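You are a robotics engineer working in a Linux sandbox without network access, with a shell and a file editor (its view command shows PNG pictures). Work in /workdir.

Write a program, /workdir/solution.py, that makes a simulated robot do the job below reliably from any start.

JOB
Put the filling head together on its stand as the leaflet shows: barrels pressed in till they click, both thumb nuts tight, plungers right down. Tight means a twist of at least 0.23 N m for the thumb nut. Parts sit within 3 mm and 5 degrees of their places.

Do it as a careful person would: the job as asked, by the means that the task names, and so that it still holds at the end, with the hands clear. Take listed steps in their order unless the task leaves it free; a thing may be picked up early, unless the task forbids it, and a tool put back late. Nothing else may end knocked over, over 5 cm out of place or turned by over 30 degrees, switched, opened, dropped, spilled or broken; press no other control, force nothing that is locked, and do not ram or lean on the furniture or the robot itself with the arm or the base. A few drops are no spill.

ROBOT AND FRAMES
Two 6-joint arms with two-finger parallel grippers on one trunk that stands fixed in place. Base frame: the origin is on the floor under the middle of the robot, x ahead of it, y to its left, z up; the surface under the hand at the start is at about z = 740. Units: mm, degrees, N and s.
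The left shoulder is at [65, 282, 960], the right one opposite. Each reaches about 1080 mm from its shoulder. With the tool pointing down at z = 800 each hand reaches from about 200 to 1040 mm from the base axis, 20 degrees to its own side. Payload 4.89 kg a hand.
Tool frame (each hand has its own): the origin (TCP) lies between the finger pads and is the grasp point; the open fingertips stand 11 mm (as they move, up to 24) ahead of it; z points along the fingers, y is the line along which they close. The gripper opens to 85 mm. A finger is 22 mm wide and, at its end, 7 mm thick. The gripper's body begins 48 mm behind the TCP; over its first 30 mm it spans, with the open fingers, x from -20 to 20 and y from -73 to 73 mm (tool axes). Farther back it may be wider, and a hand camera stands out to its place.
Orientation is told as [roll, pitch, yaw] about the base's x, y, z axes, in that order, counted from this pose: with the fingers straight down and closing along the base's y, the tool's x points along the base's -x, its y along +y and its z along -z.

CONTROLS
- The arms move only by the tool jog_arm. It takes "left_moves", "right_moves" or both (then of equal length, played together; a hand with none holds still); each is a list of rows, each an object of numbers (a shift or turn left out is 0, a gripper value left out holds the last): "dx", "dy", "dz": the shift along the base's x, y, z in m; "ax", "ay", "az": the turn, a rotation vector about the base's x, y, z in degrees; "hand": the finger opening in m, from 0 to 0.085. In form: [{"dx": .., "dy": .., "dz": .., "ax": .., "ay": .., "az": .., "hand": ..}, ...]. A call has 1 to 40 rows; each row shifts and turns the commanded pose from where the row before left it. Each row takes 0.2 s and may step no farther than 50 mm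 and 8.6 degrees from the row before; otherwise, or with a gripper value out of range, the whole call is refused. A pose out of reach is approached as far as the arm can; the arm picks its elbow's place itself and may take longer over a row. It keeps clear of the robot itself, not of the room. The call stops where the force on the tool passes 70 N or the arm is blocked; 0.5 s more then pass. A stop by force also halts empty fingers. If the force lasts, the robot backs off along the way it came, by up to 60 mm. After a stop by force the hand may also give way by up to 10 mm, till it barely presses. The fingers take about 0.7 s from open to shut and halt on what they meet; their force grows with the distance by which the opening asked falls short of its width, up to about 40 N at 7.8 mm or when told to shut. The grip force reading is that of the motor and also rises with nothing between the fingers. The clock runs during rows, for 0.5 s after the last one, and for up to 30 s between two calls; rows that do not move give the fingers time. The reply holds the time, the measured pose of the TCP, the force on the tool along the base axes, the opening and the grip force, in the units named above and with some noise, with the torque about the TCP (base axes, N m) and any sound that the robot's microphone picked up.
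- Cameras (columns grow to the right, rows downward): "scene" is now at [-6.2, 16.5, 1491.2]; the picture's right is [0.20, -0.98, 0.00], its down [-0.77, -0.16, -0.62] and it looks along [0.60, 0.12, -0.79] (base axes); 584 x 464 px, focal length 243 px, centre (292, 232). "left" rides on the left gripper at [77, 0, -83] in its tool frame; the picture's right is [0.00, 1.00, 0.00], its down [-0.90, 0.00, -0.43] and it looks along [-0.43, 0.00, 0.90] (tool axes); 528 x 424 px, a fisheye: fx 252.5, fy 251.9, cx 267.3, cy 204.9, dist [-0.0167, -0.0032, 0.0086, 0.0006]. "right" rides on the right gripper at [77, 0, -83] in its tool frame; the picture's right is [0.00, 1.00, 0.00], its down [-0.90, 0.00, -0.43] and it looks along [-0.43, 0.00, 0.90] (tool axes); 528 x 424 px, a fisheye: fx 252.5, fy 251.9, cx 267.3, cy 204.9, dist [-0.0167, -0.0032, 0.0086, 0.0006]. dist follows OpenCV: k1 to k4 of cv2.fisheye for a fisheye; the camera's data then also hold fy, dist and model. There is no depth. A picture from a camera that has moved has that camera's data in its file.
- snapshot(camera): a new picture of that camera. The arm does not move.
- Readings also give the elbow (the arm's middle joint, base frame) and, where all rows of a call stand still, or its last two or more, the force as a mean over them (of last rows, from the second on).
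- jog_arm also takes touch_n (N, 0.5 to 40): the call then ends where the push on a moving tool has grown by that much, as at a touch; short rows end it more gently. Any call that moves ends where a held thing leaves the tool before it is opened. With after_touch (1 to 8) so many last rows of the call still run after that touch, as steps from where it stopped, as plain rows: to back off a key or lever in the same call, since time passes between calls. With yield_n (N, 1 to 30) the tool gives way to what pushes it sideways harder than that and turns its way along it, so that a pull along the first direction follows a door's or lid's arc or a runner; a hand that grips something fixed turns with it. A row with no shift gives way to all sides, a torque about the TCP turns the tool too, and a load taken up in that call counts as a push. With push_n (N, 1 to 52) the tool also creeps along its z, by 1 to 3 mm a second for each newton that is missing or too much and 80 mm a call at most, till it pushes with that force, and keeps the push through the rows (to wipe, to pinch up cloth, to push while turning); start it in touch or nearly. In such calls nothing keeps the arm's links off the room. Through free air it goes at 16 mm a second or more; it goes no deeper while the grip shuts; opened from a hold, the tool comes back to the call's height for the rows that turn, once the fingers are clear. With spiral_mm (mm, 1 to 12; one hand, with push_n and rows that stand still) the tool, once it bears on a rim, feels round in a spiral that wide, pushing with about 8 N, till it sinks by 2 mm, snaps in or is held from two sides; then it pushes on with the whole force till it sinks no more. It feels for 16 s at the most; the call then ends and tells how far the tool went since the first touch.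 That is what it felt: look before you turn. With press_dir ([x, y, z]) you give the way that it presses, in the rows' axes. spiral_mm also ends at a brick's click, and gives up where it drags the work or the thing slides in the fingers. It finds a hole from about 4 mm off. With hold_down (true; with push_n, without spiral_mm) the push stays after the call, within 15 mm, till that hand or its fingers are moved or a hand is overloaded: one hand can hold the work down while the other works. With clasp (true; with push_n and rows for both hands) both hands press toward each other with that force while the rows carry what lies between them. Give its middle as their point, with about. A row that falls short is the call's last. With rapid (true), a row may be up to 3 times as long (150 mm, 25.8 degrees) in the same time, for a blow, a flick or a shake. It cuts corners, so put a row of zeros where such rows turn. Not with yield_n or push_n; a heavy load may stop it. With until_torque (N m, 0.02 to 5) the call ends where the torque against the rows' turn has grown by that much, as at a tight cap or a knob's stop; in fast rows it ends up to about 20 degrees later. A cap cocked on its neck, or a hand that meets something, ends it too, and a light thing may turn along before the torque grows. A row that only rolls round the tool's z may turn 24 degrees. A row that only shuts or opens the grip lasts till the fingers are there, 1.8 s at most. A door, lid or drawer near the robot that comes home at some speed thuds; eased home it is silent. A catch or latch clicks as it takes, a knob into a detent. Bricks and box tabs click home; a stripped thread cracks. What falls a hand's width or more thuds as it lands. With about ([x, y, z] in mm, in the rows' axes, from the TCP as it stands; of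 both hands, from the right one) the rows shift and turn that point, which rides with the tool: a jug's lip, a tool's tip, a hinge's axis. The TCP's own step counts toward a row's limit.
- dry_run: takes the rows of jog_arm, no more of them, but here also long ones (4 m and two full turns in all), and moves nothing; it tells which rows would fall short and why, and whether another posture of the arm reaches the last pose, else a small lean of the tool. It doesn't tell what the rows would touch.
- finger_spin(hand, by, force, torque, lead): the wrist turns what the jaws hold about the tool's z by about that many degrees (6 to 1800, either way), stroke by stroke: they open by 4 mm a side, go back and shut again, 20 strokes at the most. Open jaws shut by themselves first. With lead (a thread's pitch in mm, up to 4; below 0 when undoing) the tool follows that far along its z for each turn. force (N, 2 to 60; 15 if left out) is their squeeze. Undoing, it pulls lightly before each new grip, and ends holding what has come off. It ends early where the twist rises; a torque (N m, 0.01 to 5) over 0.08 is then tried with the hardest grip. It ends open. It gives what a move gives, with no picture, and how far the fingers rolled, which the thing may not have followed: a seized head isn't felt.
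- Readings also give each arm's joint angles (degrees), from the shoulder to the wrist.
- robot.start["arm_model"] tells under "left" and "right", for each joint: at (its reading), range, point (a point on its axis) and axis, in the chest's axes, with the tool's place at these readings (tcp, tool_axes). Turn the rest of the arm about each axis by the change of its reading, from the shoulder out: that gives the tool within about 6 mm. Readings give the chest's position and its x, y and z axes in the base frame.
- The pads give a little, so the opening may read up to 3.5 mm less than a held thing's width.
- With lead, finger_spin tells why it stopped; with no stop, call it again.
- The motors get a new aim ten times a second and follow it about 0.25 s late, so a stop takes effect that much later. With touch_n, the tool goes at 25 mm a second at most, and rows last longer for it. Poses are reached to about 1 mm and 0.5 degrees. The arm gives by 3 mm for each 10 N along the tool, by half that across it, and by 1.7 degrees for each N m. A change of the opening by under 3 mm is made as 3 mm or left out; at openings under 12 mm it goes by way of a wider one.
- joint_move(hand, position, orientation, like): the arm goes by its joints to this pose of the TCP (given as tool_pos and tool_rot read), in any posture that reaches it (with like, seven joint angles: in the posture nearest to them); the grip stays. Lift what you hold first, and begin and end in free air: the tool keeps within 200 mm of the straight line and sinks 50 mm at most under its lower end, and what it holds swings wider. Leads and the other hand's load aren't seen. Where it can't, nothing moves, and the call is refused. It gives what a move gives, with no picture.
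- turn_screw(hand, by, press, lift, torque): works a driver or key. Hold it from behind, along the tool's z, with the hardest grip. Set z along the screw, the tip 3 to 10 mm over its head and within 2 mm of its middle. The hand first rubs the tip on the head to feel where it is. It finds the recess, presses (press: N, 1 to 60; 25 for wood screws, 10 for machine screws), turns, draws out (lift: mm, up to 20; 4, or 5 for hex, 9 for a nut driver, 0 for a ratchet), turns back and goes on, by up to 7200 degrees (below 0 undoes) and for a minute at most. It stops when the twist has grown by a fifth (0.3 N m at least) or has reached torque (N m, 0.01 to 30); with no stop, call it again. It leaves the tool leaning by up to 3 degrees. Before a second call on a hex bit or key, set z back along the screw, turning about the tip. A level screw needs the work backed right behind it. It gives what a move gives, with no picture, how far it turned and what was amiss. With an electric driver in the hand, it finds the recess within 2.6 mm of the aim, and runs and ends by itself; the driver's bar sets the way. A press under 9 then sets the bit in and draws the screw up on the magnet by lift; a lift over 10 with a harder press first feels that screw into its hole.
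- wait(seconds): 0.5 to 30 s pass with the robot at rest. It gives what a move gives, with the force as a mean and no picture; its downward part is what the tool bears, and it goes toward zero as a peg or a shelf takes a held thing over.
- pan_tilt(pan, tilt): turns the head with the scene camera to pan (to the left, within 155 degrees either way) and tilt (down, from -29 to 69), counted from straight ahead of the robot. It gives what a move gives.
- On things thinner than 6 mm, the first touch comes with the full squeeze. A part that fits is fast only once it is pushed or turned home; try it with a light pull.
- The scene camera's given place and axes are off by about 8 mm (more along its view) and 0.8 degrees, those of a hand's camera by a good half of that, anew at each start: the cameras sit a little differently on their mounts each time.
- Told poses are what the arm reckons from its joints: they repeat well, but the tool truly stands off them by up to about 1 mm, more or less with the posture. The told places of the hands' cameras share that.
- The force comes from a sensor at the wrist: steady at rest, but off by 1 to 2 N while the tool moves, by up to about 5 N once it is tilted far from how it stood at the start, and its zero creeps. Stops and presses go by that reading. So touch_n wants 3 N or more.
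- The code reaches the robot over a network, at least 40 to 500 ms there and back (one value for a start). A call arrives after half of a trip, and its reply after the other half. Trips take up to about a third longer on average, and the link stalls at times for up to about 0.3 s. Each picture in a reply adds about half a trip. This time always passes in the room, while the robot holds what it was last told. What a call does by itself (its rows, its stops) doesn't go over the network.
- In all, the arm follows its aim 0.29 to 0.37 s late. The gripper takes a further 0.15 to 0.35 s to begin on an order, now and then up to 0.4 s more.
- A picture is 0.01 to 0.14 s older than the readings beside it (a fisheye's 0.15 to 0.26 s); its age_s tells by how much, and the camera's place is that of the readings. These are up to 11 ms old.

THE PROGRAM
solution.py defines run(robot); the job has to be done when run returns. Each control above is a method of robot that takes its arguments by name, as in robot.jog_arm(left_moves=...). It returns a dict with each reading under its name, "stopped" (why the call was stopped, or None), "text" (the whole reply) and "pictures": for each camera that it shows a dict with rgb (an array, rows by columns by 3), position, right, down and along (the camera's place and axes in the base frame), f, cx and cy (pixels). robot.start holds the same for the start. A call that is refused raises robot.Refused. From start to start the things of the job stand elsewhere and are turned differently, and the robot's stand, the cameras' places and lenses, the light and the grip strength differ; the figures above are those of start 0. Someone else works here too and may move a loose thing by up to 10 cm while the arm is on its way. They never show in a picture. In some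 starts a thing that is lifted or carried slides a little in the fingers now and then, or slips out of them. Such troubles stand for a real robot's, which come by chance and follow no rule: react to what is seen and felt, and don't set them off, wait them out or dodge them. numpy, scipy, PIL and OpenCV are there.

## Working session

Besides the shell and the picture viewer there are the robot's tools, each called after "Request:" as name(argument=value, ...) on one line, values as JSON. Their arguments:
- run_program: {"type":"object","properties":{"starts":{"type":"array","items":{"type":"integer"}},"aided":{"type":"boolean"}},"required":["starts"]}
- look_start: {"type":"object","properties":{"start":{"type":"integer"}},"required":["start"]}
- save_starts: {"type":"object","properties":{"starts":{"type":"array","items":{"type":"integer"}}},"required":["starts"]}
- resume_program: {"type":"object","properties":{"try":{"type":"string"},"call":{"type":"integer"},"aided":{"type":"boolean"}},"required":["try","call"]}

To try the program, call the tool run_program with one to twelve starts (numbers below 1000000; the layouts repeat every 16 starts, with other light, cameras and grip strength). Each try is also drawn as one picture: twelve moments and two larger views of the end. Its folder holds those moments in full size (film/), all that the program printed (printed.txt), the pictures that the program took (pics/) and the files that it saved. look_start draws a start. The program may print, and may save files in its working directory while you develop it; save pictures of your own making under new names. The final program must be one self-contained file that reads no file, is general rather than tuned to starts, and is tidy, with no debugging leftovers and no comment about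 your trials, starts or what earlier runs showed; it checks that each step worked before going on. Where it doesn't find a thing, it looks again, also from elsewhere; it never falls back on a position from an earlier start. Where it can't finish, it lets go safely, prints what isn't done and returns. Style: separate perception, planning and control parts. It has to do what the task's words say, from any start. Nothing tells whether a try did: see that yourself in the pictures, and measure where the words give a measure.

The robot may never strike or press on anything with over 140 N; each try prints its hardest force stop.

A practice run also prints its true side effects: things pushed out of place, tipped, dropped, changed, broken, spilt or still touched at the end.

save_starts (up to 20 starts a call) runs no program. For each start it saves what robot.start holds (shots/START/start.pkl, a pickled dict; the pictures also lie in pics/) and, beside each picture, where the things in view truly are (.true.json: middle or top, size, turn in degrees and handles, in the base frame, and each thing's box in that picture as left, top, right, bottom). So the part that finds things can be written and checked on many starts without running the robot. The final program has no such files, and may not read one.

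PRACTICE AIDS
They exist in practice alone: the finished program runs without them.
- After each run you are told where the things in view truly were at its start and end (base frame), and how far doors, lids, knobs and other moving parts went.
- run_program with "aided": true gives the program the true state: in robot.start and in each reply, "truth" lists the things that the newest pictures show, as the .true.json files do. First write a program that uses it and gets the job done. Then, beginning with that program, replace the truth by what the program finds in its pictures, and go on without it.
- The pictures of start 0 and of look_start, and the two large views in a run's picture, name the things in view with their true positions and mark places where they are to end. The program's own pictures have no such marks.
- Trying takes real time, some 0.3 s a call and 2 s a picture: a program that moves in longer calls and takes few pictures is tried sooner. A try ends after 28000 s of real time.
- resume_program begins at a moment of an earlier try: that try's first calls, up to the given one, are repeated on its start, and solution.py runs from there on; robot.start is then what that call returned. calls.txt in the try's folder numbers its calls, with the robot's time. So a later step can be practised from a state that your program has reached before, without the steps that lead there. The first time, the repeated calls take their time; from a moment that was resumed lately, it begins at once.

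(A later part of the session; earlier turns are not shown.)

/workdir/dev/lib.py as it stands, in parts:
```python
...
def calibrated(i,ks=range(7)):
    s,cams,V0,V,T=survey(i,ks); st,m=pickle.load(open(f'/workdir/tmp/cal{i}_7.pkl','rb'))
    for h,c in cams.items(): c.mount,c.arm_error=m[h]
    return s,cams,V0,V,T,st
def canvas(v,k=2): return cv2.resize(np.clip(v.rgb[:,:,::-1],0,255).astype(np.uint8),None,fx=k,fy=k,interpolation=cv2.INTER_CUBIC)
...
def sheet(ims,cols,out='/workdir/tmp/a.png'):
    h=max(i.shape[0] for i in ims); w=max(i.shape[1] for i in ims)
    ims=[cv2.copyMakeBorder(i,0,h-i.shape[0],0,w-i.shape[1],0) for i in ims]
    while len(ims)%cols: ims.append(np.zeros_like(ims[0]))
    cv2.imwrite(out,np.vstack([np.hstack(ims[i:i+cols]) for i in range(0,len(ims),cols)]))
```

```bash
cd /workdir && cat src/b_models.py src/c_camera.py
```

```text
# ======================================================================================================
# Models: the station, the parts and the gripper
# ======================================================================================================

TABLE_HEIGHT = 740.0

# The station's frame stands on the table under the middle hole of the shelf, with x to the rear.
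HOLE_YS = (0, -42, 42)
STUD_YS = (-94, 94)
SHELF_TOP, POST_TOP, STUD_TOP = 72, 140, 164
PLATE_REST = Pose([-120, 0, 20])
PEGS = [np.array([10, 215 + y, 4]) for y in (-44, 0, 44)]
PLUNGER_SLOTS = [np.array([10, -215 + y, 6]) for y in (-44, 0, 44)]

Fixture = namedtuple("Fixture", "solids holes")
STAND = Fixture(
    [block(0, 0, 45, 112, 0, 10), block(0, 0, 20, 84, 62, SHELF_TOP)]
    + [block(0, y, 12, 10, 10, POST_TOP) for y in STUD_YS] + [post(0, y, 4, POST_TOP, STUD_TOP) for y in STUD_YS],
    [post(0, y, 6.7, SHELF_TOP, SHELF_TOP) for y in HOLE_YS])
NOZZLE_RACK = Fixture([block(-80, 215, 18, 78, 0, 3), block(-80, 215, 16, 62, 3, 46)],
                      [post(-80, 215 + y, 6.5, 46, 46) for y in (-44, 0, 44)])
PEG_PLATE = Fixture([block(10, 215, 18, 78, 0, 4)] + [post(x, y, 7.6, z, 18) for x, y, z in PEGS], [])
PLUNGER_RACK = Fixture([block(10, -215, 18, 78, 0, 3), block(10, -215, 16, 62, 3, 26)],
                       [post(x, y, 8.6, 26, 26) for x, y, _ in PLUNGER_SLOTS])
LANDMARKS = [STAND, NOZZLE_RACK, PEG_PLATE, PLUNGER_RACK]
FIXED_SOLIDS = ([solid for fixture in LANDMARKS for solid in fixture.solids]
                + [block(0, 0, 25, 64, 10, 16), block(-120, 0, 22, 95, 0, 3)]
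                + [block(-120, y, 18, 5, 3, 16) for y in (-66, 66)])

LEAFLET_HALF_WIDTH, LEAFLET_HALF_DEPTH, LEAFLET_HEIGHT = 210, 96.5, 265


def leaflet_solids():
    """The two leaves of a tent card that stands about its frame's origin and faces along -x."""
    lean = np.degrees(np.arctan2(LEAFLET_HALF_DEPTH, LEAFLET_HEIGHT))
    half = [1, LEAFLET_HALF_WIDTH, np.hypot(LEAFLET_HALF_DEPTH, LEAFLET_HEIGHT) / 2]
    return [Box(Pose([side * (LEAFLET_HALF_DEPTH / 2 - 1), 0, LEAFLET_HEIGHT / 2], turn(-side * lean * Y)), half)
            for side in (-1, 1)]


class Kind:
    """A kind of part. Its frame lies at its middle, with z up as it sits in the filling head."""

    def __init__(self, name, solids, painted, seats, holes=()):
        self.name, self.solids, self.painted, self.holes = name, solids, solids[:painted], list(holes)
        self.seats = [np.array(seat, float) for seat in seats]
        self.round = isinstance(solids[0], Cylinder)
        self.skin = np.vstack([solid.skin(5) for solid in solids])
        self.half_height = self.skin[:, 2].max()
        inside = np.vstack([solid.grown(-1.5).skin(3) for solid in self.painted])
        self.probes = inside[np.random.default_rng(0).permutation(len(inside))[:60]]

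    def lowest(self, pose):
        return pose.to_world(self.skin)[:, 2].min()


NOZZLE = Kind("nozzle", [post(0, 0, 14, 11, 27), post(0, 0, 6, 1, 11), post(0, 0, 3.5, -3, 1), post(0, 0, 1.5, -27, -3)],
              2, [(0, y, 61) for y in HOLE_YS])
BARREL = Kind("barrel", [post(0, 0, 11, -40, 40)], 1, [(0, y, 118) for y in HOLE_YS])
PLATE = Kind("guide plate", [block(0, 0, 18, 108, -4, 4)], 1, [(0, 0, POST_TOP + 4)],
             [post(0, y, 12, 4, 4) for y in HOLE_YS])
NUT = Kind("thumb nut", [post(0, 0, 14, -8.5, 8.5)], 1, [(0, y, POST_TOP + 16.5) for y in STUD_YS],
           [post(0, 0, 4, 8.5, 8.5)])
PLUNGER = Kind("plunger", [post(0, 0, 11, 43, 57), post(0, 0, 3, -47, 43), post(0, 0, 8, 4, 11), post(0, 0, 8, -57, -47)],
               1, [(0, y, 135) for y in HOLE_YS])
KINDS = [NOZZLE, BARREL, PLATE, NUT, PLUNGER]
RACKED = {BARREL: [peg + 40 * Z for peg in PEGS], PLATE: [PLATE_REST.p],
          PLUNGER: [slot + 57 * Z for slot in PLUNGER_SLOTS]}


class Part:
    """One part: where it is believed to be, the views that show it there, and the seat that it is in."""

    def __init__(self, kind, pose, views=()):
        self.kind, self.pose, self.views, self.seat = kind, pose, list(views), None

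    @property
    def solids(self):
        return placed(self.kind.solids, self.pose)


class Scene:
    """All that is known to stand on the table."""

    def __init__(self, station):
        self.station = station
        self.fixtures = placed(FIXED_SOLIDS, station)
        self.surroundings, self.clutter, self.parts = [], [], []
        self.bounds = np.array([[-400, -560], [380, 560]], float)

    @property
    def table(self):
        return self.station.p[2]

    def seat(self, kind, index):
        return self.station * Pose(kind.seats[index])

    def loose(self, kind):
        return [part for part in self.parts if part.kind is kind and part.seat is None]

    def part_solids(self, without=()):
        return [solid for part in self.parts if part not in without for solid in part.solids]

    def solids(self, without=()):
        return self.fixtures + self.surroundings + self.part_solids(without)


def bar(start, end, half_width, half_thickness):
    """A flat link between two points of the tool's y-z plane."""
    start, end = np.r_[0, start], np.r_[0, end]
    along = end - start
    return Box(Pose((start + end) / 2, axes_from(along, cross(along, X))),
               [half_width, half_thickness, norm(along) / 2 + 4])


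WIDEST = 85.0
PAD_HALF_WIDTH, PAD_LENGTH = 11.0, 37.5


def fingertip(opening):
    """How far the fingertips stand ahead of the TCP."""
    return np.sqrt(57.5 ** 2 - (min(opening, WIDEST) / 2 - 5.7) ** 2) - 33


@lru_cache(maxsize=None)
def finger_solids(opening):
    tip, gap = fingertip(opening), opening / 2
    elbow = np.interp(opening, [28, WIDEST], [59.5, 62]), np.interp(opening, [0, 28, WIDEST], [-63, -71, -87])
    solids = []
    for side in (-1, 1):
        inner, outer = (side * (gap + 7.5), tip - 44.5), (side * (gap + 25.5), tip - 51)
        solids += [block(0, side * (gap + 3.75), PAD_HALF_WIDTH, 3.75, tip - PAD_LENGTH, tip),
                   block(0, side * (gap + 10.5), 8, 3, tip - 42, tip - 6),
                   bar(inner, outer, 13.5, 6.5),
                   bar(outer, (side * elbow[0], elbow[1]), 13.5, 6.5),
                   bar(inner, (side * 13.2, -77.5), 19.5, 6.5)]
    return solids


PALM_SOLIDS = [block(0, 0, 20, 20, -80, -50), block(0, 0, 25, 36, -100, -64), post(0, 0, 38, -145, -92)]
MOUNTED_SOLIDS = [block(-43, 0, 12, 15, -120, -80), block(55, 0, 25, 16, -128, -102),
                  Box(Pose([85, 0, -99], turn(-25.5 * Y)), [23, 23, 21])]


# ======================================================================================================
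# Perception: cameras and colours
# ======================================================================================================

TABLE_COLOUR = np.array([0.235, 0.330, 0.435])


class Camera:
    """The fisheye camera on one hand: its lens, its place on the tool and its colour balance."""

    def __init__(self, picture, tool):
        self.size = picture["rgb"].shape[1::-1]
        self.focal = np.array([picture["f"], picture["fy"]])
        self.centre = np.array([picture["cx"], picture["cy"]])
        self.distortion = np.r_[np.asarray(picture["dist"])[::-1], 1]
        told = Pose(picture["position"], axes_from(picture["along"], picture["down"]))
        self.mount = tool.inverse() * told
        self.arm_error = np.zeros(3)
        self.gains = np.ones(3)
        offsets = (grid(*map(np.arange, self.size)) - self.centre) / self.focal
        angles = np.linspace(0, 1.5, 300)
        off_axis = np.interp(norm(offsets), angles * np.polyval(self.distortion, angles ** 2), angles)[:, None]
        rays = np.hstack([unit(offsets) * np.sin(off_axis), np.cos(off_axis)])
        self.rays = rays.reshape(*self.size, 3).transpose(1, 0, 2)
        self.field = self.rays[..., 2] > np.cos(np.radians(58))

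    def pixels(self, points):
        """Where points, given in the camera's axes, appear."""
        radius = norm(points[..., :2]) + 1e-9
        off_axis = np.arctan2(radius, points[..., 2])
        bent = off_axis * np.polyval(self.distortion, np.minimum(off_axis, 1.5) ** 2)
        return points[..., :2] * (bent / radius)[..., None] * self.focal + self.centre

    def depth_map(self, solids):
        """For each pixel the distance to the nearest of the solids, which are given in the camera's axes."""
        depth = np.full(self.field.shape, np.inf)
        for solid in solids:
            outline = self.pixels(solid.edges(np.zeros(3), max(solid.half.max() / 4, 3))[0])
            low = np.clip(outline.min(axis=0) - 12, 0, self.size).astype(int)
            high = np.clip(outline.max(axis=0) + 12, 0, self.size).astype(int)
            window = slice(low[1], high[1]), slice(low[0], high[0])
            depth[window] = np.minimum(depth[window], solid.entry(np.zeros(3), self.rays[window]))
        return depth


def ramp(value, low, high):
    return np.clip((value - low) / (high - low), 0, 1)


def sample(image, pixels, how=cv2.INTER_LINEAR):
    """The image's values at the pixels; zero outside it."""
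    flat = pixels.reshape(-1, 2).astype(np.float32)
    padded = np.resize(flat, (len(flat) // 1024 + 1, 1024, 2))
    values = cv2.remap(np.asarray(image, np.float32), padded, None, how).reshape(-1, *image.shape[2:])
    return values[:len(flat)].reshape(pixels.shape[:-1] + image.shape[2:])


class View:
    """One picture, with the pose of the tool and the opening of the fingers when it was taken."""

    def __init__(self, camera, picture, tool, opening):
        self.camera, self.tool, self.opening = camera, tool, opening
        self.rgb = np.asarray(picture["rgb"], np.float32)
        self._balance()
        self.rgb = cv2.GaussianBlur(self.rgb, (0, 0), 0.7)

    @property
    def pose(self):
        return self.tool.shifted(self.camera.arm_error) * self.camera.mount

    def project(self, points):
        return self.camera.pixels(self.pose.to_local(points))

    def _balance(self):
        """Takes the camera's colour cast out by the table's blue, where enough of that is in view."""
        rays = self.camera.rays[::4, ::4] @ self.pose.R.T
        colours = cv2.blur(self.rgb, (3, 3))[::4, ::4][rays[..., 2] < -0.4]
        red, green, blue = colours.T
        colours = colours[(blue > 1.3 * red) & (blue > 1.1 * green) & (blue > 60) & (blue < 245)]
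        if len(colours) > 1000:
            self.camera.gains = TABLE_COLOUR / np.median(colours / colours.sum(axis=1, keepdims=True), axis=0)
        self.rgb = self.rgb * self.camera.gains.astype(np.float32)

    def depth_map(self, solids):
        return self.camera.depth_map(placed(solids, self.pose.inverse()))

    def hand_solids(self, margin):
        return [solid.grown(margin) for solid in finger_solids(round(self.opening)) + PALM_SOLIDS[:2]]

    def clear_of_hand(self, margin):
        """Mask of the pixels that show the room, and not the gripper or the lens's rim."""
        solids = placed(self.hand_solids(margin), self.camera.mount.inverse())
        return self.camera.field & np.isinf(self.camera.depth_map(solids))

    @cached_property
    def hand_depth(self):
        """The distance to the gripper's own body for each pixel, and zero outside the lens's field."""
        depth = self.camera.depth_map(placed(self.hand_solids(0.5), self.camera.mount.inverse()))
        return np.where(self.camera.field, depth, 0).astype(np.float32)

    def colour(self, kind):
        """For each pixel, from 0 to 1, how much it looks like that kind of part; with None, like the table."""
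        total = self.rgb.sum(axis=2)
        red, green, blue = np.moveaxis(self.rgb / (total[..., None] + 20), 2, 0)
        if kind is NOZZLE:
            return ramp(green - blue, 0.03, 0.08) * ramp(green - red, 0.10, 0.16)
        if kind is BARREL:
            return (ramp(red - blue, 0.015, 0.055) * ramp(green - blue, 0.20, 0.15) * ramp(red - green, 0.16, 0.12)
                    * ramp(red - green, -0.01, 0.01))
        if kind is NUT:
            brass = ramp(green - blue, 0.08, 0.14) * ramp(red - green, -0.10, -0.05) * ramp(red - green, 0.22, 0.17)
            return np.maximum(brass, 0.5 * ramp(total, 600, 660))
        if kind is PLUNGER:
            return ramp(red - green, 0.07, 0.14) * ramp(green - blue, 0.09, 0.05)
        if kind is PLATE:
            return ramp(green - red, 0.05, 0.03) * ramp(red - blue, 0.02, 0.0) * ramp(total, 480, 330)
        return ramp(blue - red, 0.06, 0.11) * ramp(blue - green, 0.0, 0.03) * ramp(green - red, 0.03, 0.05)


class EdgeMatch:
    """Points on a model's edges, and where those edges are found in one view."""

    STEP = 0.25

    def __init__(self, view, points, tangents, usable):
        """The points are where the edges are expected; usable masks the pixels that may be searched."""
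        self.view = view
        pixels = view.project(points)
        along = view.project(points + 0.5 * tangents) - pixels
        self.index = np.flatnonzero((sample(usable, pixels) > 0.99) & (norm(along) > 0.08))
        self.pixels = pixels[self.index]
        self.normals = unit(along[self.index]) @ [[0, 1], [-1, 0]]

    def keep(self, mask):
        self.index, self.pixels, self.normals = self.index[mask], self.pixels[mask], self.normals[mask]

    def _contrast(self, reach):
        offsets = np.arange(-reach - 0.5, reach + 0.6, self.STEP)
        line = sample(self.view.rgb, self.pixels[:, None] + offsets[:, None] * self.normals[:, None], cv2.INTER_CUBIC)
        return offsets[2:-2], norm(line[:, 4:] - line[:, :-4])

    def slide(self, reach):
        """Shifts all points together to where they lie on the most edges."""
        offsets, contrast = self._contrast(1.5 * reach)
        shifts = grid(*[np.arange(-reach, reach + 0.1, 0.75)] * 2)
        columns = np.round((self.normals @ shifts.T - offsets[0]) / self.STEP).astype(int)
        support = np.take_along_axis(np.sqrt(np.minimum(contrast, 60)), columns, axis=1)
        self.pixels = self.pixels + shifts[support.sum(axis=0).argmax()]

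    def snap(self, reach, least=10):
        """Moves each point across its edge onto the nearest strong step in the picture, or drops it."""
        offsets, contrast = self._contrast(reach)
        before, middle, after = contrast[:, :-2], contrast[:, 1:-1], contrast[:, 2:]
        merit = middle * (middle > after) * (middle >= before) * np.exp(-0.5 * (offsets[1:-1] / reach) ** 2)
        best = np.arange(len(merit)), merit.argmax(axis=1)
        fine = (before[best] - after[best]) / (before[best] - 2 * middle[best] + after[best] - 1e-6) / 2
        self.pixels = self.pixels + (offsets[best[1] + 1] + self.STEP * fine)[:, None] * self.normals
        self.keep(merit[best] > least)

    def errors(self, points, pose):
        """In pixels across the edges, for these model points seen by the camera at this pose."""
        shown = self.view.camera.pixels(pose.to_local(points[self.index]))
        return np.sum((shown - self.pixels) * self.normals, axis=1)


def visible_edges(solids, eye, hiders, spacing):
    points, tangents = map(np.vstack, zip(*[solid.edges(eye, spacing) for solid in solids]))
    seen = unhidden(points, eye, hiders)
    return points[seen], tangents[seen]


def fit_edges(solids, pose, views, hiders, spreads, reaches, spacing, marks=(), pivot=None):
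    """Refines the pose of a body (solids, and flat marks on them, in its own frame) on its edges.

    The spreads tell how far it may be off, in shifts along and turns about the axes of pivot.
    """
    pivot = pivot or pose
    offset, values = pivot.inverse() * pose, np.zeros(6)

    def residuals(trial):
        to_body = (pivot.nudged(trial) * offset).inverse()
        return np.concatenate([match.errors(points, to_body * match.view.pose) for match, points in found])

    for reach in reaches:
        found = []
        for view in views:
            points, tangents = visible_edges(solids + list(marks), pose.to_local(view.pose.p), solids, spacing)
            shown = pose.to_world(points)
            seen = unhidden(shown, view.pose.p, hiders)
            seen &= sample(view.hand_depth, view.project(shown), cv2.INTER_NEAREST) > norm(shown - view.pose.p)
            match = EdgeMatch(view, shown[seen], tangents[seen] @ pose.R.T, view.camera.field)
            if len(match.index) > 5:
                match.snap(reach)
                found.append((match, points[seen]))
        if found:
            values = robust_step(residuals, values, 0, spreads, 0.4 + reach / 8)
            pose = pivot.nudged(values) * offset
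    return pose
```

```bash
cd /workdir && cat src/d_station.py src/e_parts.py src/k_arm.py
```

```text
# ======================================================================================================
# Perception: the station
# ======================================================================================================

class TableMap:
    """A grid on the table, seen from above."""

    def __init__(self, frame, low, high, cell):
        self.frame, self.cell = frame, cell
        self.xs, self.ys = (np.arange(a, b, cell) for a, b in zip(low, high))
        self.shape = len(self.xs), len(self.ys)

    def points(self, height):
        return self.frame.to_world(grid(self.xs, self.ys, [height])).reshape(*self.shape, 3)

    def place(self, index):
        return self.frame.to_world([self.xs[index[0]], self.ys[index[1]], 0])


def find_station_roughly(views):
    """The station's frame to within a centimetre or so, and a score near 1 where the match is good."""
    cell = 5.0
    table = TableMap(Pose([0, 0, TABLE_HEIGHT]), (150, -750), (1150, 750), cell)
    tops = [solid for solid in FIXED_SOLIDS + [Box(PLATE_REST, [18, 108, 4])] if solid.half[:2].prod() > 900]
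    heights = [0] + [solid.pose.p[2] + solid.half[2] for solid in tops]
    masks = [view.clear_of_hand(8) for view in views]
    signs = [mask * (1 - 2 * view.colour(None)) for view, mask in zip(views, masks)]
    layers = []
    for height in heights:
        pixels = [view.project(table.points(height)) for view in views]
        layers.append(sum(map(sample, signs, pixels)) / np.maximum(1, sum(map(sample, masks, pixels))))
    patch = TableMap(Pose(), (-350, -350), (351, 351), cell).points(0)
    best = -np.inf, None
    for yaw in range(-45, 46, 3):
        local = patch @ turn(yaw * Z)
        gaps = np.array([solid.distance(local + solid.pose.p[2] * Z) for solid in tops])
        around = ((gaps.min(axis=0) > 8) & (gaps.min(axis=0) < 35)).astype(float)
        kernels = [-around / around.sum()] + list((gaps < 0) / np.sum(gaps < 0))
        score = sum(cv2.filter2D(layer, -1, kernel, borderType=cv2.BORDER_CONSTANT)
                    for layer, kernel in zip(layers, kernels))
        if score.max() > best[0]:
            best = score.max(), Pose(table.place(np.unravel_index(score.argmax(), score.shape)), turn(yaw * Z))
    return best[1], best[0]


def calibrate(views, rough):
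    """Fits the station's frame and the cameras' mounts to the fixtures' edges.

    Returns the frame and, for the worse camera, the share of the expected edges that lie within a pixel.
    """
    cameras = list(dict.fromkeys(view.camera for view in views))
    mounts = [camera.mount for camera in cameras]
    spreads = [30, 30, 3, 5] + [7, 7, 7, 0.5, 0.5, 0.5, 0.4, 0.4, 0.4] * len(cameras)
    values = np.zeros(len(spreads))

    def apply(trial):
        for camera, mount, own in zip(cameras, mounts, trial[4:].reshape(-1, 9)):
            camera.mount, camera.arm_error = mount.nudged(own), own[6:]
        return rough.nudged(np.r_[trial[:3], 0, 0, trial[3]])

    def residuals(trial):
        frame = apply(trial)
        return np.concatenate([match.errors(points, frame.inverse() * match.view.pose) for match, points, _ in found])

    for slide, reach in ((15, 2), (8, 2), (4, 2), (0, 2), (0, 1.5)):
        station, found = apply(values), []
        usable = {camera: next(view for view in views if view.camera is camera).clear_of_hand(2 + slide / 3)
                  for camera in cameras}
        for view, fixture in product(views, LANDMARKS):
            points, tangents = visible_edges(fixture.solids + fixture.holes, station.to_local(view.pose.p), FIXED_SOLIDS, 5)
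            match = EdgeMatch(view, station.to_world(points), tangents @ station.R.T, usable[view.camera])
            expected = len(match.index)
            if expected > 40:
                if slide:
                    match.slide(slide)
                match.snap(reach)
                found.append((match, points, expected))
        if not found:
            return rough, 0.0
        values = robust_step(residuals, values, 0, spreads, 0.4 + slide / 12)
    station, tally = apply(values), {camera: np.array([0, 1]) for camera in cameras}
    for match, points, expected in found:
        tally[match.view.camera] += np.sum(np.abs(match.errors(points, station.inverse() * match.view.pose)) < 1), expected
    return station, min(hits / expected for hits, expected in tally.values())


class Evidence:
    """What some views show of one colour, where the hand and the known solids don't hide it."""

    def __init__(self, kind, views, hiders):
        self.layers = []
        for view in views:
            depth = np.minimum(view.depth_map(hiders), view.hand_depth)
            self.layers.append((view, np.dstack([2 * view.colour(kind) - 1, np.minimum(depth, 1e4)]).astype(np.float32)))

    def of(self, views):
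        """The same, from these views alone."""
        fewer = Evidence(None, [], [])
        fewer.layers = [layer for layer in self.layers if layer[0] in views]
        return fewer

    def votes(self, points):
        """For each point the sum of the views' votes, from -1 to 1 each, and how many views see it."""
        total, count = np.zeros((2,) + points.shape[:-1])
        for view, layer in self.layers:
            local = view.pose.to_local(points)
            vote, depth = np.moveaxis(sample(layer, view.camera.pixels(local), cv2.INTER_NEAREST), -1, 0)
            seen = depth > norm(local) - 3
            total += vote * seen
            count += seen
        return total, count

    def support(self, points):
        """How well each set of points (along the last axis but one) is backed, from -1 to 1."""
        total, count = self.votes(points)
        return total.mean(axis=-1) / (count.mean(axis=-1) + 0.25)


def table_bounds(table, bare):
    """The rectangle (low and high corner, in the station's frame) in which the table's top shows."""
    xs, ys = table.xs[bare.sum(axis=1) * table.cell > 150], table.ys[bare.sum(axis=0) * table.cell > 150]
    return np.array([[xs.min(), ys.min()], [xs.max(), ys.max()]])


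def find_leaflets(scene, views, table, covered):
    """Tent cards, from their footprints among the covered cells, each then fitted to its edges."""
    patch = TableMap(Pose(), (-260, -260), (261, 261), table.cell).points(0)
    footprint = block(0, 0, LEAFLET_HALF_DEPTH, LEAFLET_HALF_WIDTH, -99, 99)
    covered, solids = covered.astype(np.float32), []
    for _ in range(2):
        best = 0.9, None
        for yaw in range(-40, 41, 2):
            local = patch @ turn(yaw * Z)
            gap = footprint.distance(local)
            border = (np.abs(gap) < 20) & (local[..., 0] < 50)
            inner, outer = border & (gap < 0), border & (gap > 0)
            kernel = 0.5 * inner / inner.sum() + 0.5 * (gap < 0) / np.sum(gap < 0) - outer / outer.sum()
            score = cv2.filter2D(covered, -1, kernel, borderType=cv2.BORDER_CONSTANT)
            if score.max() > best[0]:
                place = table.place(np.unravel_index(score.argmax(), score.shape))
                best = score.max(), Pose(place, scene.station.R @ turn(yaw * Z))
        if best[1] is None:
            break
        covered[footprint.moved(best[1]).distance(table.points(0)) < 10] = 0
        pose = fit_edges(leaflet_solids(), best[1], views, scene.fixtures, [5, 5, 0.01, 0.01, 0.01, 1.5], (5, 3), 12)
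        solids += placed(leaflet_solids(), pose)
    return solids


def find_surroundings(scene, views):
    """Enters the table's extent, the wall behind it and the leaflets into the scene."""
    table = TableMap(scene.station, (-500, -900), (500, 700), 4.0)
    total, count = Evidence(None, views, scene.fixtures).votes(table.points(0))
    bare = total + count > 1.5
    scene.bounds = table_bounds(table, total > 0.7 * count + 0.1)
    on_table = (table.xs <= scene.bounds[1, 0])[:, None] & (table.ys <= scene.bounds[1, 1])
    wall = block(scene.bounds[1, 0] + 50, 0, 50, 1500, 0, 1500).moved(scene.station)
    scene.surroundings = [wall] + find_leaflets(scene, views, table, (1.0 - 2 * bare) * (count > 0) * on_table)


def find_clutter(scene, views):
    """Enters a box over each patch of the table that something unknown covers."""
    table = TableMap(scene.station, scene.bounds[0] + 25, scene.bounds[1] - 25, 4.0)
    total, count = Evidence(None, views, [solid.grown(3) for solid in scene.solids()]).votes(table.points(0))
    covered = cv2.morphologyEx(((total + count < 0.5) & (count > 1)).astype(np.uint8), cv2.MORPH_OPEN, np.ones((4, 4)))
    scene.clutter = []
    for column, row, columns, rows, _ in cv2.connectedComponentsWithStats(covered)[2][1:]:
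        half = np.array([rows, columns]) * table.cell / 2
        box = block(table.xs[row] + half[0] - 2, table.ys[column] + half[1] - 2, *(half + 3), 0, 85)
        scene.clutter.append(box.moved(scene.station))


# ======================================================================================================
# Perception: the parts
# ======================================================================================================

ENOUGH_SUPPORT = 0.4


def near(solids, point, reach):
    return [solid for solid in solids if solid.distance(point) < reach]


def probe_points(kind, places, axes):
    return places[:, None] + kind.probes @ axes.transpose(0, 2, 1)


def resting_guesses(kind, scene, seed):
    """Places and axes in which the part could lie or stand with its coloured body at the seed."""
    if kind.round:
        body = kind.painted[0]
        lying = [turn(yaw * Z) @ turn((90 + pitch) * Y) for yaw in range(0, 360, 15) for pitch in (0, 17)]
        alongs = [body.pose.p + z * Z for z in spread(body.half[2], 7)]
        turned = [(axes, along) for axes in lying for along in alongs] + [(np.eye(3), body.pose.p)] * 2
    else:
        turned = [(turn(yaw * Z), y * Y) for yaw in range(0, 180, 6) for y in spread(108, 9)]
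    guesses = []
    for axes, along in turned:
        place = seed - axes @ along
        place[2] = scene.table + 1 - (kind.skin @ axes[2]).min()
        guesses += [(place + axes @ (aside * (Y if kind.round else X)), axes) for aside in (-6, 0, 6)]
    return map(np.array, zip(*guesses))


def climb(kind, evidence, pose, spreads, pivot=None):
    """Searches at random, ever closer, for the nearby pose that the colours back best."""
    random = np.random.default_rng(1)
    pivot = pivot or pose * kind.painted[0].pose
    offset, middle, spreads = pivot.inverse() * pose, np.zeros(6), np.array(spreads, float)
    for _ in range(5):
        steps = middle + spreads * random.standard_normal((160, 6))
        turns = pivot.R @ Rotation.from_rotvec(steps[:, 3:], degrees=True).as_matrix()
        places = pivot.to_world(steps[:, :3]) + turns @ offset.p
        elite = steps[np.argsort(-evidence.support(probe_points(kind, places, turns @ offset.R)))[:20]]
        middle, spreads = elite.mean(axis=0), 0.8 * elite.std(axis=0) + 0.25 * spreads
    return pivot.nudged(middle) * offset


def support(kind, evidence, pose):
    return float(evidence.support(pose.to_world(kind.probes)))


def showing(views, point, count):
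    """The nearest views that have the point in their picture."""
    views = [view for view in views if sample(view.hand_depth, view.project(point)) > norm(point - view.pose.p) - 20]
    return sorted(views, key=lambda view: norm(point - view.pose.p))[:count]


def refine(kind, pose, views, hiders, spreads, pivot=None):
    return fit_edges(kind.solids, pose, views, hiders, spreads, (3, 2, 1.5), 2.5 if kind.round else 5, kind.holes, pivot)


def find_seeds(kind, scene, evidence, around):
    """Points on the table, best first, at which the views agree on the kind's colour."""
    low, high = np.maximum(scene.bounds[0], [-420, -560]), np.minimum(scene.bounds[1], [400, 600])
    if around is not None:
        middle = scene.station.to_local(around)[:2]
        low, high = np.maximum(low, middle - 170), np.minimum(high, middle + 170)
    table = TableMap(scene.station, low, high, 4.0)
    total, count = evidence.votes(table.points(12 if kind.round else 6))
    backing = cv2.blur(total / (count + 0.25), (3, 3))
    seeds = []
    while backing.max() > 0.25 and len(seeds) < 14:
        index = np.unravel_index(backing.argmax(), backing.shape)
        seeds.append(table.place(index))
        cv2.circle(backing, (int(index[1]), int(index[0])), 6 if kind.round else 12, -1, -1)
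    return seeds


def find_parts(kind, scene, views, wanted, around=None):
    """Up to so many parts of the kind that the scene doesn't hold yet, the most certain first."""
    hiders = scene.solids()
    evidence = Evidence(kind, views, hiders)
    usual = [scene.station * Pose(place) for place in RACKED.get(kind, [])]
    guesses = [(support(kind, evidence, pose) + 0.2, pose) for pose in usual
               if all(norm(part.pose.p - pose.p) > 10 for part in scene.parts)]
    for seed in find_seeds(kind, scene, evidence, around):
        local = evidence.of(showing(views, seed, 7))
        places, axes = resting_guesses(kind, scene, seed)
        best = local.support(probe_points(kind, places, axes)[:, ::3]).argmax()
        pose = climb(kind, local, Pose(places[best], axes[best]), [3, 3, 3, 7, 7, 0] if kind.round else [4, 4, 2, 2, 4, 3])
        guesses.append((support(kind, local, pose), pose))
    parts = []
    for backing, pose in sorted(guesses, key=lambda guess: -guess[0]):
        body = pose.to_world(kind.probes)
        taken = [solid for part in parts for solid in part.solids]
        if backing < ENOUGH_SUPPORT or len(parts) == wanted or any(np.mean(s.distance(body) < 1) > 0.15 for s in taken):
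            continue
        parts.append(Part(kind, pose, showing(views, pose.p, 7)))
        parts[-1].backing = backing
    for part in parts:
        others = [solid for other in parts if other is not part for solid in other.solids]
        part.pose = refine(kind, part.pose, part.views, hiders + others, [3, 3, 3, 5, 5, 5])
    return parts


# ======================================================================================================
# Planning: reach
# ======================================================================================================

class ArmModel:
    """Closed-form kinematics of one arm, in the posture that it starts in (elbow up)."""

    JOINTS = (0, 1, 3, 4, 5, 6)

    def __init__(self, model, chest):
        point = np.array(model["point"]) + chest
        axis = np.array(model["axis"])
        tool = Pose(np.array(model["tcp"]) + chest, np.array(model["tool_axes"]).T)
        side = unit(axis[1])
        self.base = point[0]
        self.wrist_to_tcp = (tool.p - point[5]) @ tool.axis
        wrist = tool.p - self.wrist_to_tcp * tool.axis
        self.offsets = [(q - self.base) @ side for q in (point[1], point[4], wrist)]
        self.upper, self.fore, self.link = (
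            norm(cross(b - a, side))
            for a, b in ((point[1], point[3]), (point[3], point[4]), (point[4], wrist)))
        self.limits = np.array(model["range"])[list(self.JOINTS)]
        angles, _, own_axes = self._solve(tool)
        self.signs = np.sign(np.sum(axis[list(self.JOINTS)] * own_axes, axis=1))
        self.zeros = np.array(model["at"])[list(self.JOINTS)] - self.signs * angles

    def _solve(self, tool, slack=0.0):
        wrist = tool.p - self.wrist_to_tcp * tool.axis
        flat = (wrist - self.base)[:2]
        if np.hypot(*flat) < abs(self.offsets[2]) + 60:
            return None
        azimuth = np.degrees(np.arctan2(flat[1], flat[0]) - np.arcsin(self.offsets[2] / np.hypot(*flat)))
        out, side = heading(azimuth), heading(azimuth + 90)
        link = unit(cross(tool.axis, side))
        knuckle = wrist - self.link * link
        span = knuckle - self.base - self.offsets[2] * side
        reach = norm(span)
        if not 150 < reach < self.upper + self.fore - 2 - 12 * slack:
            return None
        lift = np.arccos((self.upper ** 2 + reach ** 2 - self.fore ** 2) / (2 * self.upper * reach))
        upper = turn(-np.degrees(lift) * side) @ span * (self.upper / reach)
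        angles = np.array([
            azimuth, angle_about(out, upper, side), angle_about(upper, span - upper, side),
            angle_about(span - upper, link, side), angle_about(side, tool.axis, link),
            angle_about(link, tool.R[:, 0], tool.axis)])
        shoulder, fore = (self.base + offset * side for offset in self.offsets[:2])
        outward = np.sign(self.offsets[2]) * side
        limbs = [(shoulder, shoulder + upper, 62), (fore + upper, fore + span, 48),
                 (fore + span - 15 * outward, knuckle, 52), (knuckle - 15 * link, wrist, 52),
                 (wrist - 15 * tool.axis, wrist + 60 * tool.axis, 48)]
        return angles, limbs, np.array([Z, side, side, side, link, tool.axis])

    def posture(self, tool, slack=1.0):
        """Joint angles and limbs (capsules: end, end, radius), or None where the pose is out of reach."""
        solved = self._solve(tool, slack)
        if solved is None:
            return None
        middle = self.limits.mean(axis=1)
        joints = middle + wrap(self.zeros + self.signs * solved[0] - middle)
        if np.any(joints < self.limits[:, 0] + 4 * slack) or np.any(joints > self.limits[:, 1] - 4 * slack):
            return None
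        if abs(abs(joints[4]) - 90) > 70 - 5 * slack:
            return None
        return joints, solved[1]


def tilt_and_roll(axes):
    tilt = swing(-Z, axes[:, 2])
    return rotvec(tilt), angle_about(Y, tilt.T @ axes[:, 1], Z)


def hand_axes(yaw, lean=0.0):
    """Fingers down, with the camera looking along yaw; lean raises the fingers toward that side."""
    return turn(yaw * Z) @ turn(-lean * Y) @ TOOL_DOWN


def glide(arm, start, goal, spacing=15.0):
    """Poses along a straight move, rolling the way that the wrist allows; None where the arm can't follow."""
    (tilt, roll), (last_tilt, last_roll) = tilt_and_roll(start.R), tilt_and_roll(goal.R)
    short = wrap(last_roll - roll)
    for rolled in (short, short - np.copysign(360, short)):
        count = int(max(norm(goal.p - start.p), 3 * (norm(last_tilt - tilt) + abs(rolled))) / spacing) + 1
        poses = [Pose(start.p + u * (goal.p - start.p),
                      turn(tilt + u * (last_tilt - tilt)) @ hand_axes(roll + u * rolled))
                 for u in np.linspace(0, 1, count + 1)]
        postures = [arm.posture(pose) for pose in poses[1:]]
        first = arm.posture(start, slack=0)
        if first and all(postures) and np.abs(np.diff([p[0] for p in [first] + postures], axis=0)).max() < 30:
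            return poses
    return None
```

```bash
cd /workdir && cat dev/lib.py dev/t_parts.py dev/collect.py dev/build.py; sed -n 1,200p dev/exp_base.py | cut -c1-200
```

```text
import sys,pickle,glob,json,time,os
sys.path.insert(0,'/workdir/dev')
import build
open('/workdir/tmp/sol.py','w').write(build.source())
sys.path.insert(0,'/workdir/tmp')
from sol import *
import sol
np.set_printoptions(precision=2,suppress=True,linewidth=170)
def tool_of(rep,h): return Pose(rep[h+'_tool_pos'],Rotation.from_euler('xyz',rep[h+'_tool_rot'],degrees=True).as_matrix()@TOOL_DOWN)
def truths(i):
    T=[]
    for f in glob.glob(f'/workdir/shots/{i%16}/pics/*.true.json'):
        for t in json.load(open(f))['things']:
            if not any(t['name']==u['name'] and t['centre']==u['centre'] for u in T): T.append(t)
    return T
def true_station(i):
    t=[t for t in truths(i) if t['name']=='guide plate'][0]
    return Pose([t['centre'][0]+120,t['centre'][1],740])
def survey(i,ks=range(7),with_start=True):
    d=pickle.load(open(glob.glob(f'/workdir/runs/0[01][09]_start{i}/survey.pkl')[0],'rb')); s=d['start']
    cams={h:Camera(s['pictures'][h],tool_of(s,h)) for h in('left','right')}
    V0=[View(cams[h],s['pictures'][h],tool_of(s,h),85) for h in cams]
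    V=[View(cams[x['h']],x['pic'],tool_of(x['rep'],x['h']),85) for x in d['shots'] if x['k'] in ks]
    T=truths(i)
    for x in d['shots']:
        for t in x['truth']:
            if not any(t['name']==u['name'] and norm(np.subtract(t['centre'],u['centre']))<3 for u in T): T.append(t)
    return s,cams,V0,V,T
def calibrated(i,ks=range(7)):
    s,cams,V0,V,T=survey(i,ks); st,m=pickle.load(open(f'/workdir/tmp/cal{i}_7.pkl','rb'))
    for h,c in cams.items(): c.mount,c.arm_error=m[h]
    return s,cams,V0,V,T,st
def canvas(v,k=2): return cv2.resize(np.clip(v.rgb[:,:,::-1],0,255).astype(np.uint8),None,fx=k,fy=k,interpolation=cv2.INTER_CUBIC)
def dots(im,px,k,col=(0,0,255),r=1):
    for p in px:
        if np.all(np.abs(p)<2000): cv2.circle(im,(int((p[0]+.5)*k),int((p[1]+.5)*k)),r,col,-1)
def sheet(ims,cols,out='/workdir/tmp/a.png'):
    h=max(i.shape[0] for i in ims); w=max(i.shape[1] for i in ims)
    ims=[cv2.copyMakeBorder(i,0,h-i.shape[0],0,w-i.shape[1],0) for i in ims]
    while len(ims)%cols: ims.append(np.zeros_like(ims[0]))
    cv2.imwrite(out,np.vstack([np.hstack(ims[i:i+cols]) for i in range(0,len(ims),cols)]))
from lib import *
NAME={'nozzle':'filling nozzle','barrel':'dosing barrel','guide plate':'guide plate','thumb nut':'thumb nut','plunger':'dosing plunger'}
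for i in map(int,sys.argv[2:]):
    s,cams,V0,V,T,st=calibrated(i,eval(sys.argv[1])); t=time.time(); V=V0+V
    sc=Scene(st); find_surroundings(sc,V); t1=time.time()
    lf=[t for t in T if t['name']=='leaflet']; L=sc.surroundings[1:]
    print('---',i,sc.bounds.ravel(),[(((a.pose.p+b.pose.p)/2-st.p).round(0),round(bearing(a.pose.R[:,1])-90,1)) for a,b in zip(L[::2],L[1::2])],[(np.array(t['centre'])-true_station(i).p,t['yaw']+90) for t in lf])
    for k in (PLATE,PLUNGER,NOZZLE,BARREL,NUT):
        ps=find_parts(k,sc,V,9); n=len(k.seats); sc.parts+=ps[:n]; out=[]
        for p in ps:
            tt=min([t for t in T if t['name']==NAME[k.name]],key=lambda t:norm(p.pose.p-t['centre'])); e=p.pose.p-st.p+true_station(i).p-tt['centre']
            a=angle(p.pose.axis,Z); da=min(abs(a-tt['tilt']),abs(180-a-tt['tilt'])) if k in(BARREL,NUT) else abs(a-tt['tilt'])
            out.append(f"{p.backing:.2f}[{norm(e[:2]):.1f},{e[2]:.1f},{da:.0f}]"+('!!' if norm(e)>2.2 or da>4 else ''))
        print('  ',k.name,' '.join(out),'MISSING' if len(ps)<n else '')
    t2=time.time(); find_clutter(sc,V)
    print('   clutter',[tuple(np.r_[st.to_local(b.pose.p)[:2],b.half[:2]].round().astype(int).tolist()) for b in sc.clutter],'t',round(t1-t,1),round(t2-t1,1),round(time.time()-t2,1),flush=True)
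    for p in sc.parts: p.views=[]; p.kind=p.kind.name
    pickle.dump(sc,open(f'tmp/scene{i}.pkl','wb'))
import pickle
def tool_of(rep,h): return Pose(rep[h+'_tool_pos'],Rotation.from_euler('xyz',rep[h+'_tool_rot'],degrees=True).as_matrix()@TOOL_DOWN)
def run(robot):
    last=[robot.start]; out=[]
    arms={h:ArmModel(robot.start['arm_model'][h],[0,0,960]) for h in('left','right')}
    V=[View(Camera(robot.start['pictures'][h],tool_of(robot.start,h)),robot.start['pictures'][h],tool_of(robot.start,h),85) for h in arms]
    st,sc=find_station_roughly(V)
    def go(h,*goals):
        a=tool_of(last[0],h); rows=[]
        for b in goals:
            P=glide(arms[h],a,b,24)
            if P is None: print('no path',h,b.p); return False
            a=b
            for u,v in zip(P,P[1:]): rows.append(dict(zip(('dx','dy','dz','ax','ay','az'),map(float,np.r_[(v.p-u.p)/1000,rotvec(v.R@u.R.T)]))))
        for i in range(0,len(rows),40):
            last[0]=robot.jog_arm(**{h+'_moves':rows[i:i+40]})
            if last[0]['stopped']: print(last[0]['stopped'])
        return True
    park=lambda s:Pose([380,480*s,1120],TOOL_DOWN)
    go('right',park(-1))
    for h,s in(('left',1),('right',-1)):
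        for k,(x,y,z,yaw,lean) in enumerate([(-150,230,300,0,-15),(90,260,320,-60,-10),(60,60,310,0,-8),(-30,0,210,-80,-10),(-30,0,210,80,-10),(-150,0,170,0,25),(-20,215,170,0,-15)]):
            if not go(h,st*Pose([x,y*s,z],hand_axes(yaw*s,lean))): continue
            rep=robot.snapshot(camera=h)
            out.append(dict(h=h,k=k,pic=rep['pictures'][h],rep={a:b for a,b in last[0].items() if a!='pictures'},truth=rep.get('truth')))
        go(h,tool_of(last[0],h).shifted(120*Z),park(s))
    pickle.dump(dict(start=robot.start,shots=out),open('survey.pkl','wb'))
import glob,sys
def source(extra=(),upto='z'):
    return ''.join(open(f).read() for f in sorted(glob.glob('/workdir/src/*.py')) if f.split('/')[-1][0]<=upto)+''.join(open(f).read() for f in extra)
if __name__=='__main__':
    up='z'; a=sys.argv[1:]
    if a and len(a[0])==1: up=a.pop(0)
    open('/workdir/solution.py','w').write(source(a,up).rstrip()+'\n')
import pickle
def tp(p,rpy): return Pose(p,Rotation.from_euler('xyz',rpy,degrees=True).as_matrix()@TOOL_DOWN)
def split(R):
    sw=swing(-Z,R[:,2]); return rotvec(sw), angle_about(Y,(sw.T@R)[:,1],Z)
class H:
    last=None
    def __init__(s,robot,h):
        s.r=robot;s.h=h; H.last=H.last or robot.start; s.m=ArmModel(MODEL[h],[0,0,960])
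    @property
    def pose(s): return tp(H.last[s.h+'_tool_pos'],H.last[s.h+'_tool_rot'])
    def log(s,tag,rep):
        H.last=rep; h=s.h
        extra=[l for l in rep['text'].split('\n') if not l.startswith(('left','right','chest','head','clock'))]
        print(tag,'t',rep['clock'],rep[h+'_tool_pos'],rep[h+'_tool_rot'],'F',rep[h+'_ft_force'],'T',rep[h+'_torque'],'w',rep[h+'_width'],rep[h+'_finger_force'],'|',rep['stopped'],extra or '')
        return rep
    def jog(s,rows,tag='jog',**kw): return s.log(tag,s.r.jog_arm(**{s.h+'_moves':rows},**kw))
    def path(s,a,b,step,ang):
        t0,r0=split(a.R);t1,r1=split(b.R)
        for k in (0,1,-1):
            dr=wrap(r1-r0)+360*k
            n=int(max(1,np.ceil(np.linalg.norm(b.p-a.p)/step),np.ceil((np.linalg.norm(t1-t0)+abs(dr))/ang)))
            P=[Pose(a.p+(b.p-a.p)*u,turn(t0+(t1-t0)*u)@turn([0,0,r0+dr*u])@TOOL_DOWN) for u in np.arange(n+1)/n]
            q=[s.m.posture(p) for p in P]
            if all(q) and np.abs(np.diff([x[0] for x in q],axis=0)).max()<40: return P
        raise RuntimeError('no path')
    def go(s,*goals,step=45,ang=8,hand=None,still=0,tag='go',**kw):
        a=s.pose; rows=[]
        for b in goals:
            P=s.path(a,b,step,ang); a=b
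            for u,v in zip(P,P[1:]):
                rows.append(dict(zip(('dx','dy','dz','ax','ay','az'),map(float,np.r_[(v.p-u.p)/1000,rotvec(v.R@u.R.T)]))))
        if hand is not None: rows[0]['hand']=hand/1000
        rows+=[{}]*still
        for i in range(0,len(rows),40):
            rep=s.jog(rows[i:i+40],tag,**kw)
            if rep['stopped']: break
        print('      err',np.round(s.pose.p-b.p,1),np.round(rotvec(s.pose.R@b.R.T),1))
        return rep
    def grip(s,w): return s.jog([{'hand':w/1000}],'grip')
    def snap(s,name):
        rep=s.r.snapshot(camera=s.h); p=rep['pictures'][s.h]; print('snap',name)
        pickle.dump(dict(pic=p,rep={k:v for k,v in H.last.items() if k!='pictures'},truth=rep.get('truth')),open(name+'.pkl','wb'))
        if 'truth' in rep: s.truth(rep)
        return rep
    def truth(s,rep,near=130):
        T=rep['truth']; T=T['things'] if isinstance(T,dict) else T
        for t in T:
            if np.linalg.norm(np.array(t['centre'])-s.pose.p)<near: print('      ',t['name'],t['centre'],t['yaw'],t['tilt'],t['foot_top_z'])
def tilted(point,d,alpha,depth,cam_top=True):
    z=d*np.sin(np.radians(alpha))-Z*np.cos(np.radians(alpha)); y=np.cross(Z,d)
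    R=axes_from(z,y)
    if (R[:,0]@d>0)==cam_top: R=axes_from(z,-y)
    return Pose(np.array(point)-depth*z,R)
def placing(grasp,point,d,goal,az):
    """tool pose that puts `point` at goal with d pointing down, tool pointing along azimuth az"""
    R=swing(d,-Z)@grasp.R; R=turn([0,0,angle_about(R[:,2],heading(az),Z)])@R
    return Pose(np.array(goal)-R@grasp.to_local(point),R)
MODEL={'left': {'at': [-2.19, -11.44, 0.0, 100.4, 88.98, 89.98, -2.2], 'range': [[-170.0, 170.0], [-95.0, 112.0], [0.0, 0.0], [2.0, 164.0], [-66.0, 273.0], [-170.0, 170.0], [-175.0, 175.0]], 'point': 
```

```bash
cd /workdir && export OMP_NUM_THREADS=1 && cat > dev/v_survey.py <<'E'
from lib import *
i=int(sys.argv[1]); ks=eval(sys.argv[2])
s,cams,V0,V,T,st=calibrated(i)
sheet([canvas(V[k],1) for k in ks],3)
E
python3 dev/v_survey.py 1 "[0,1,6,7,8,12]"
```

```text
(no output)
```

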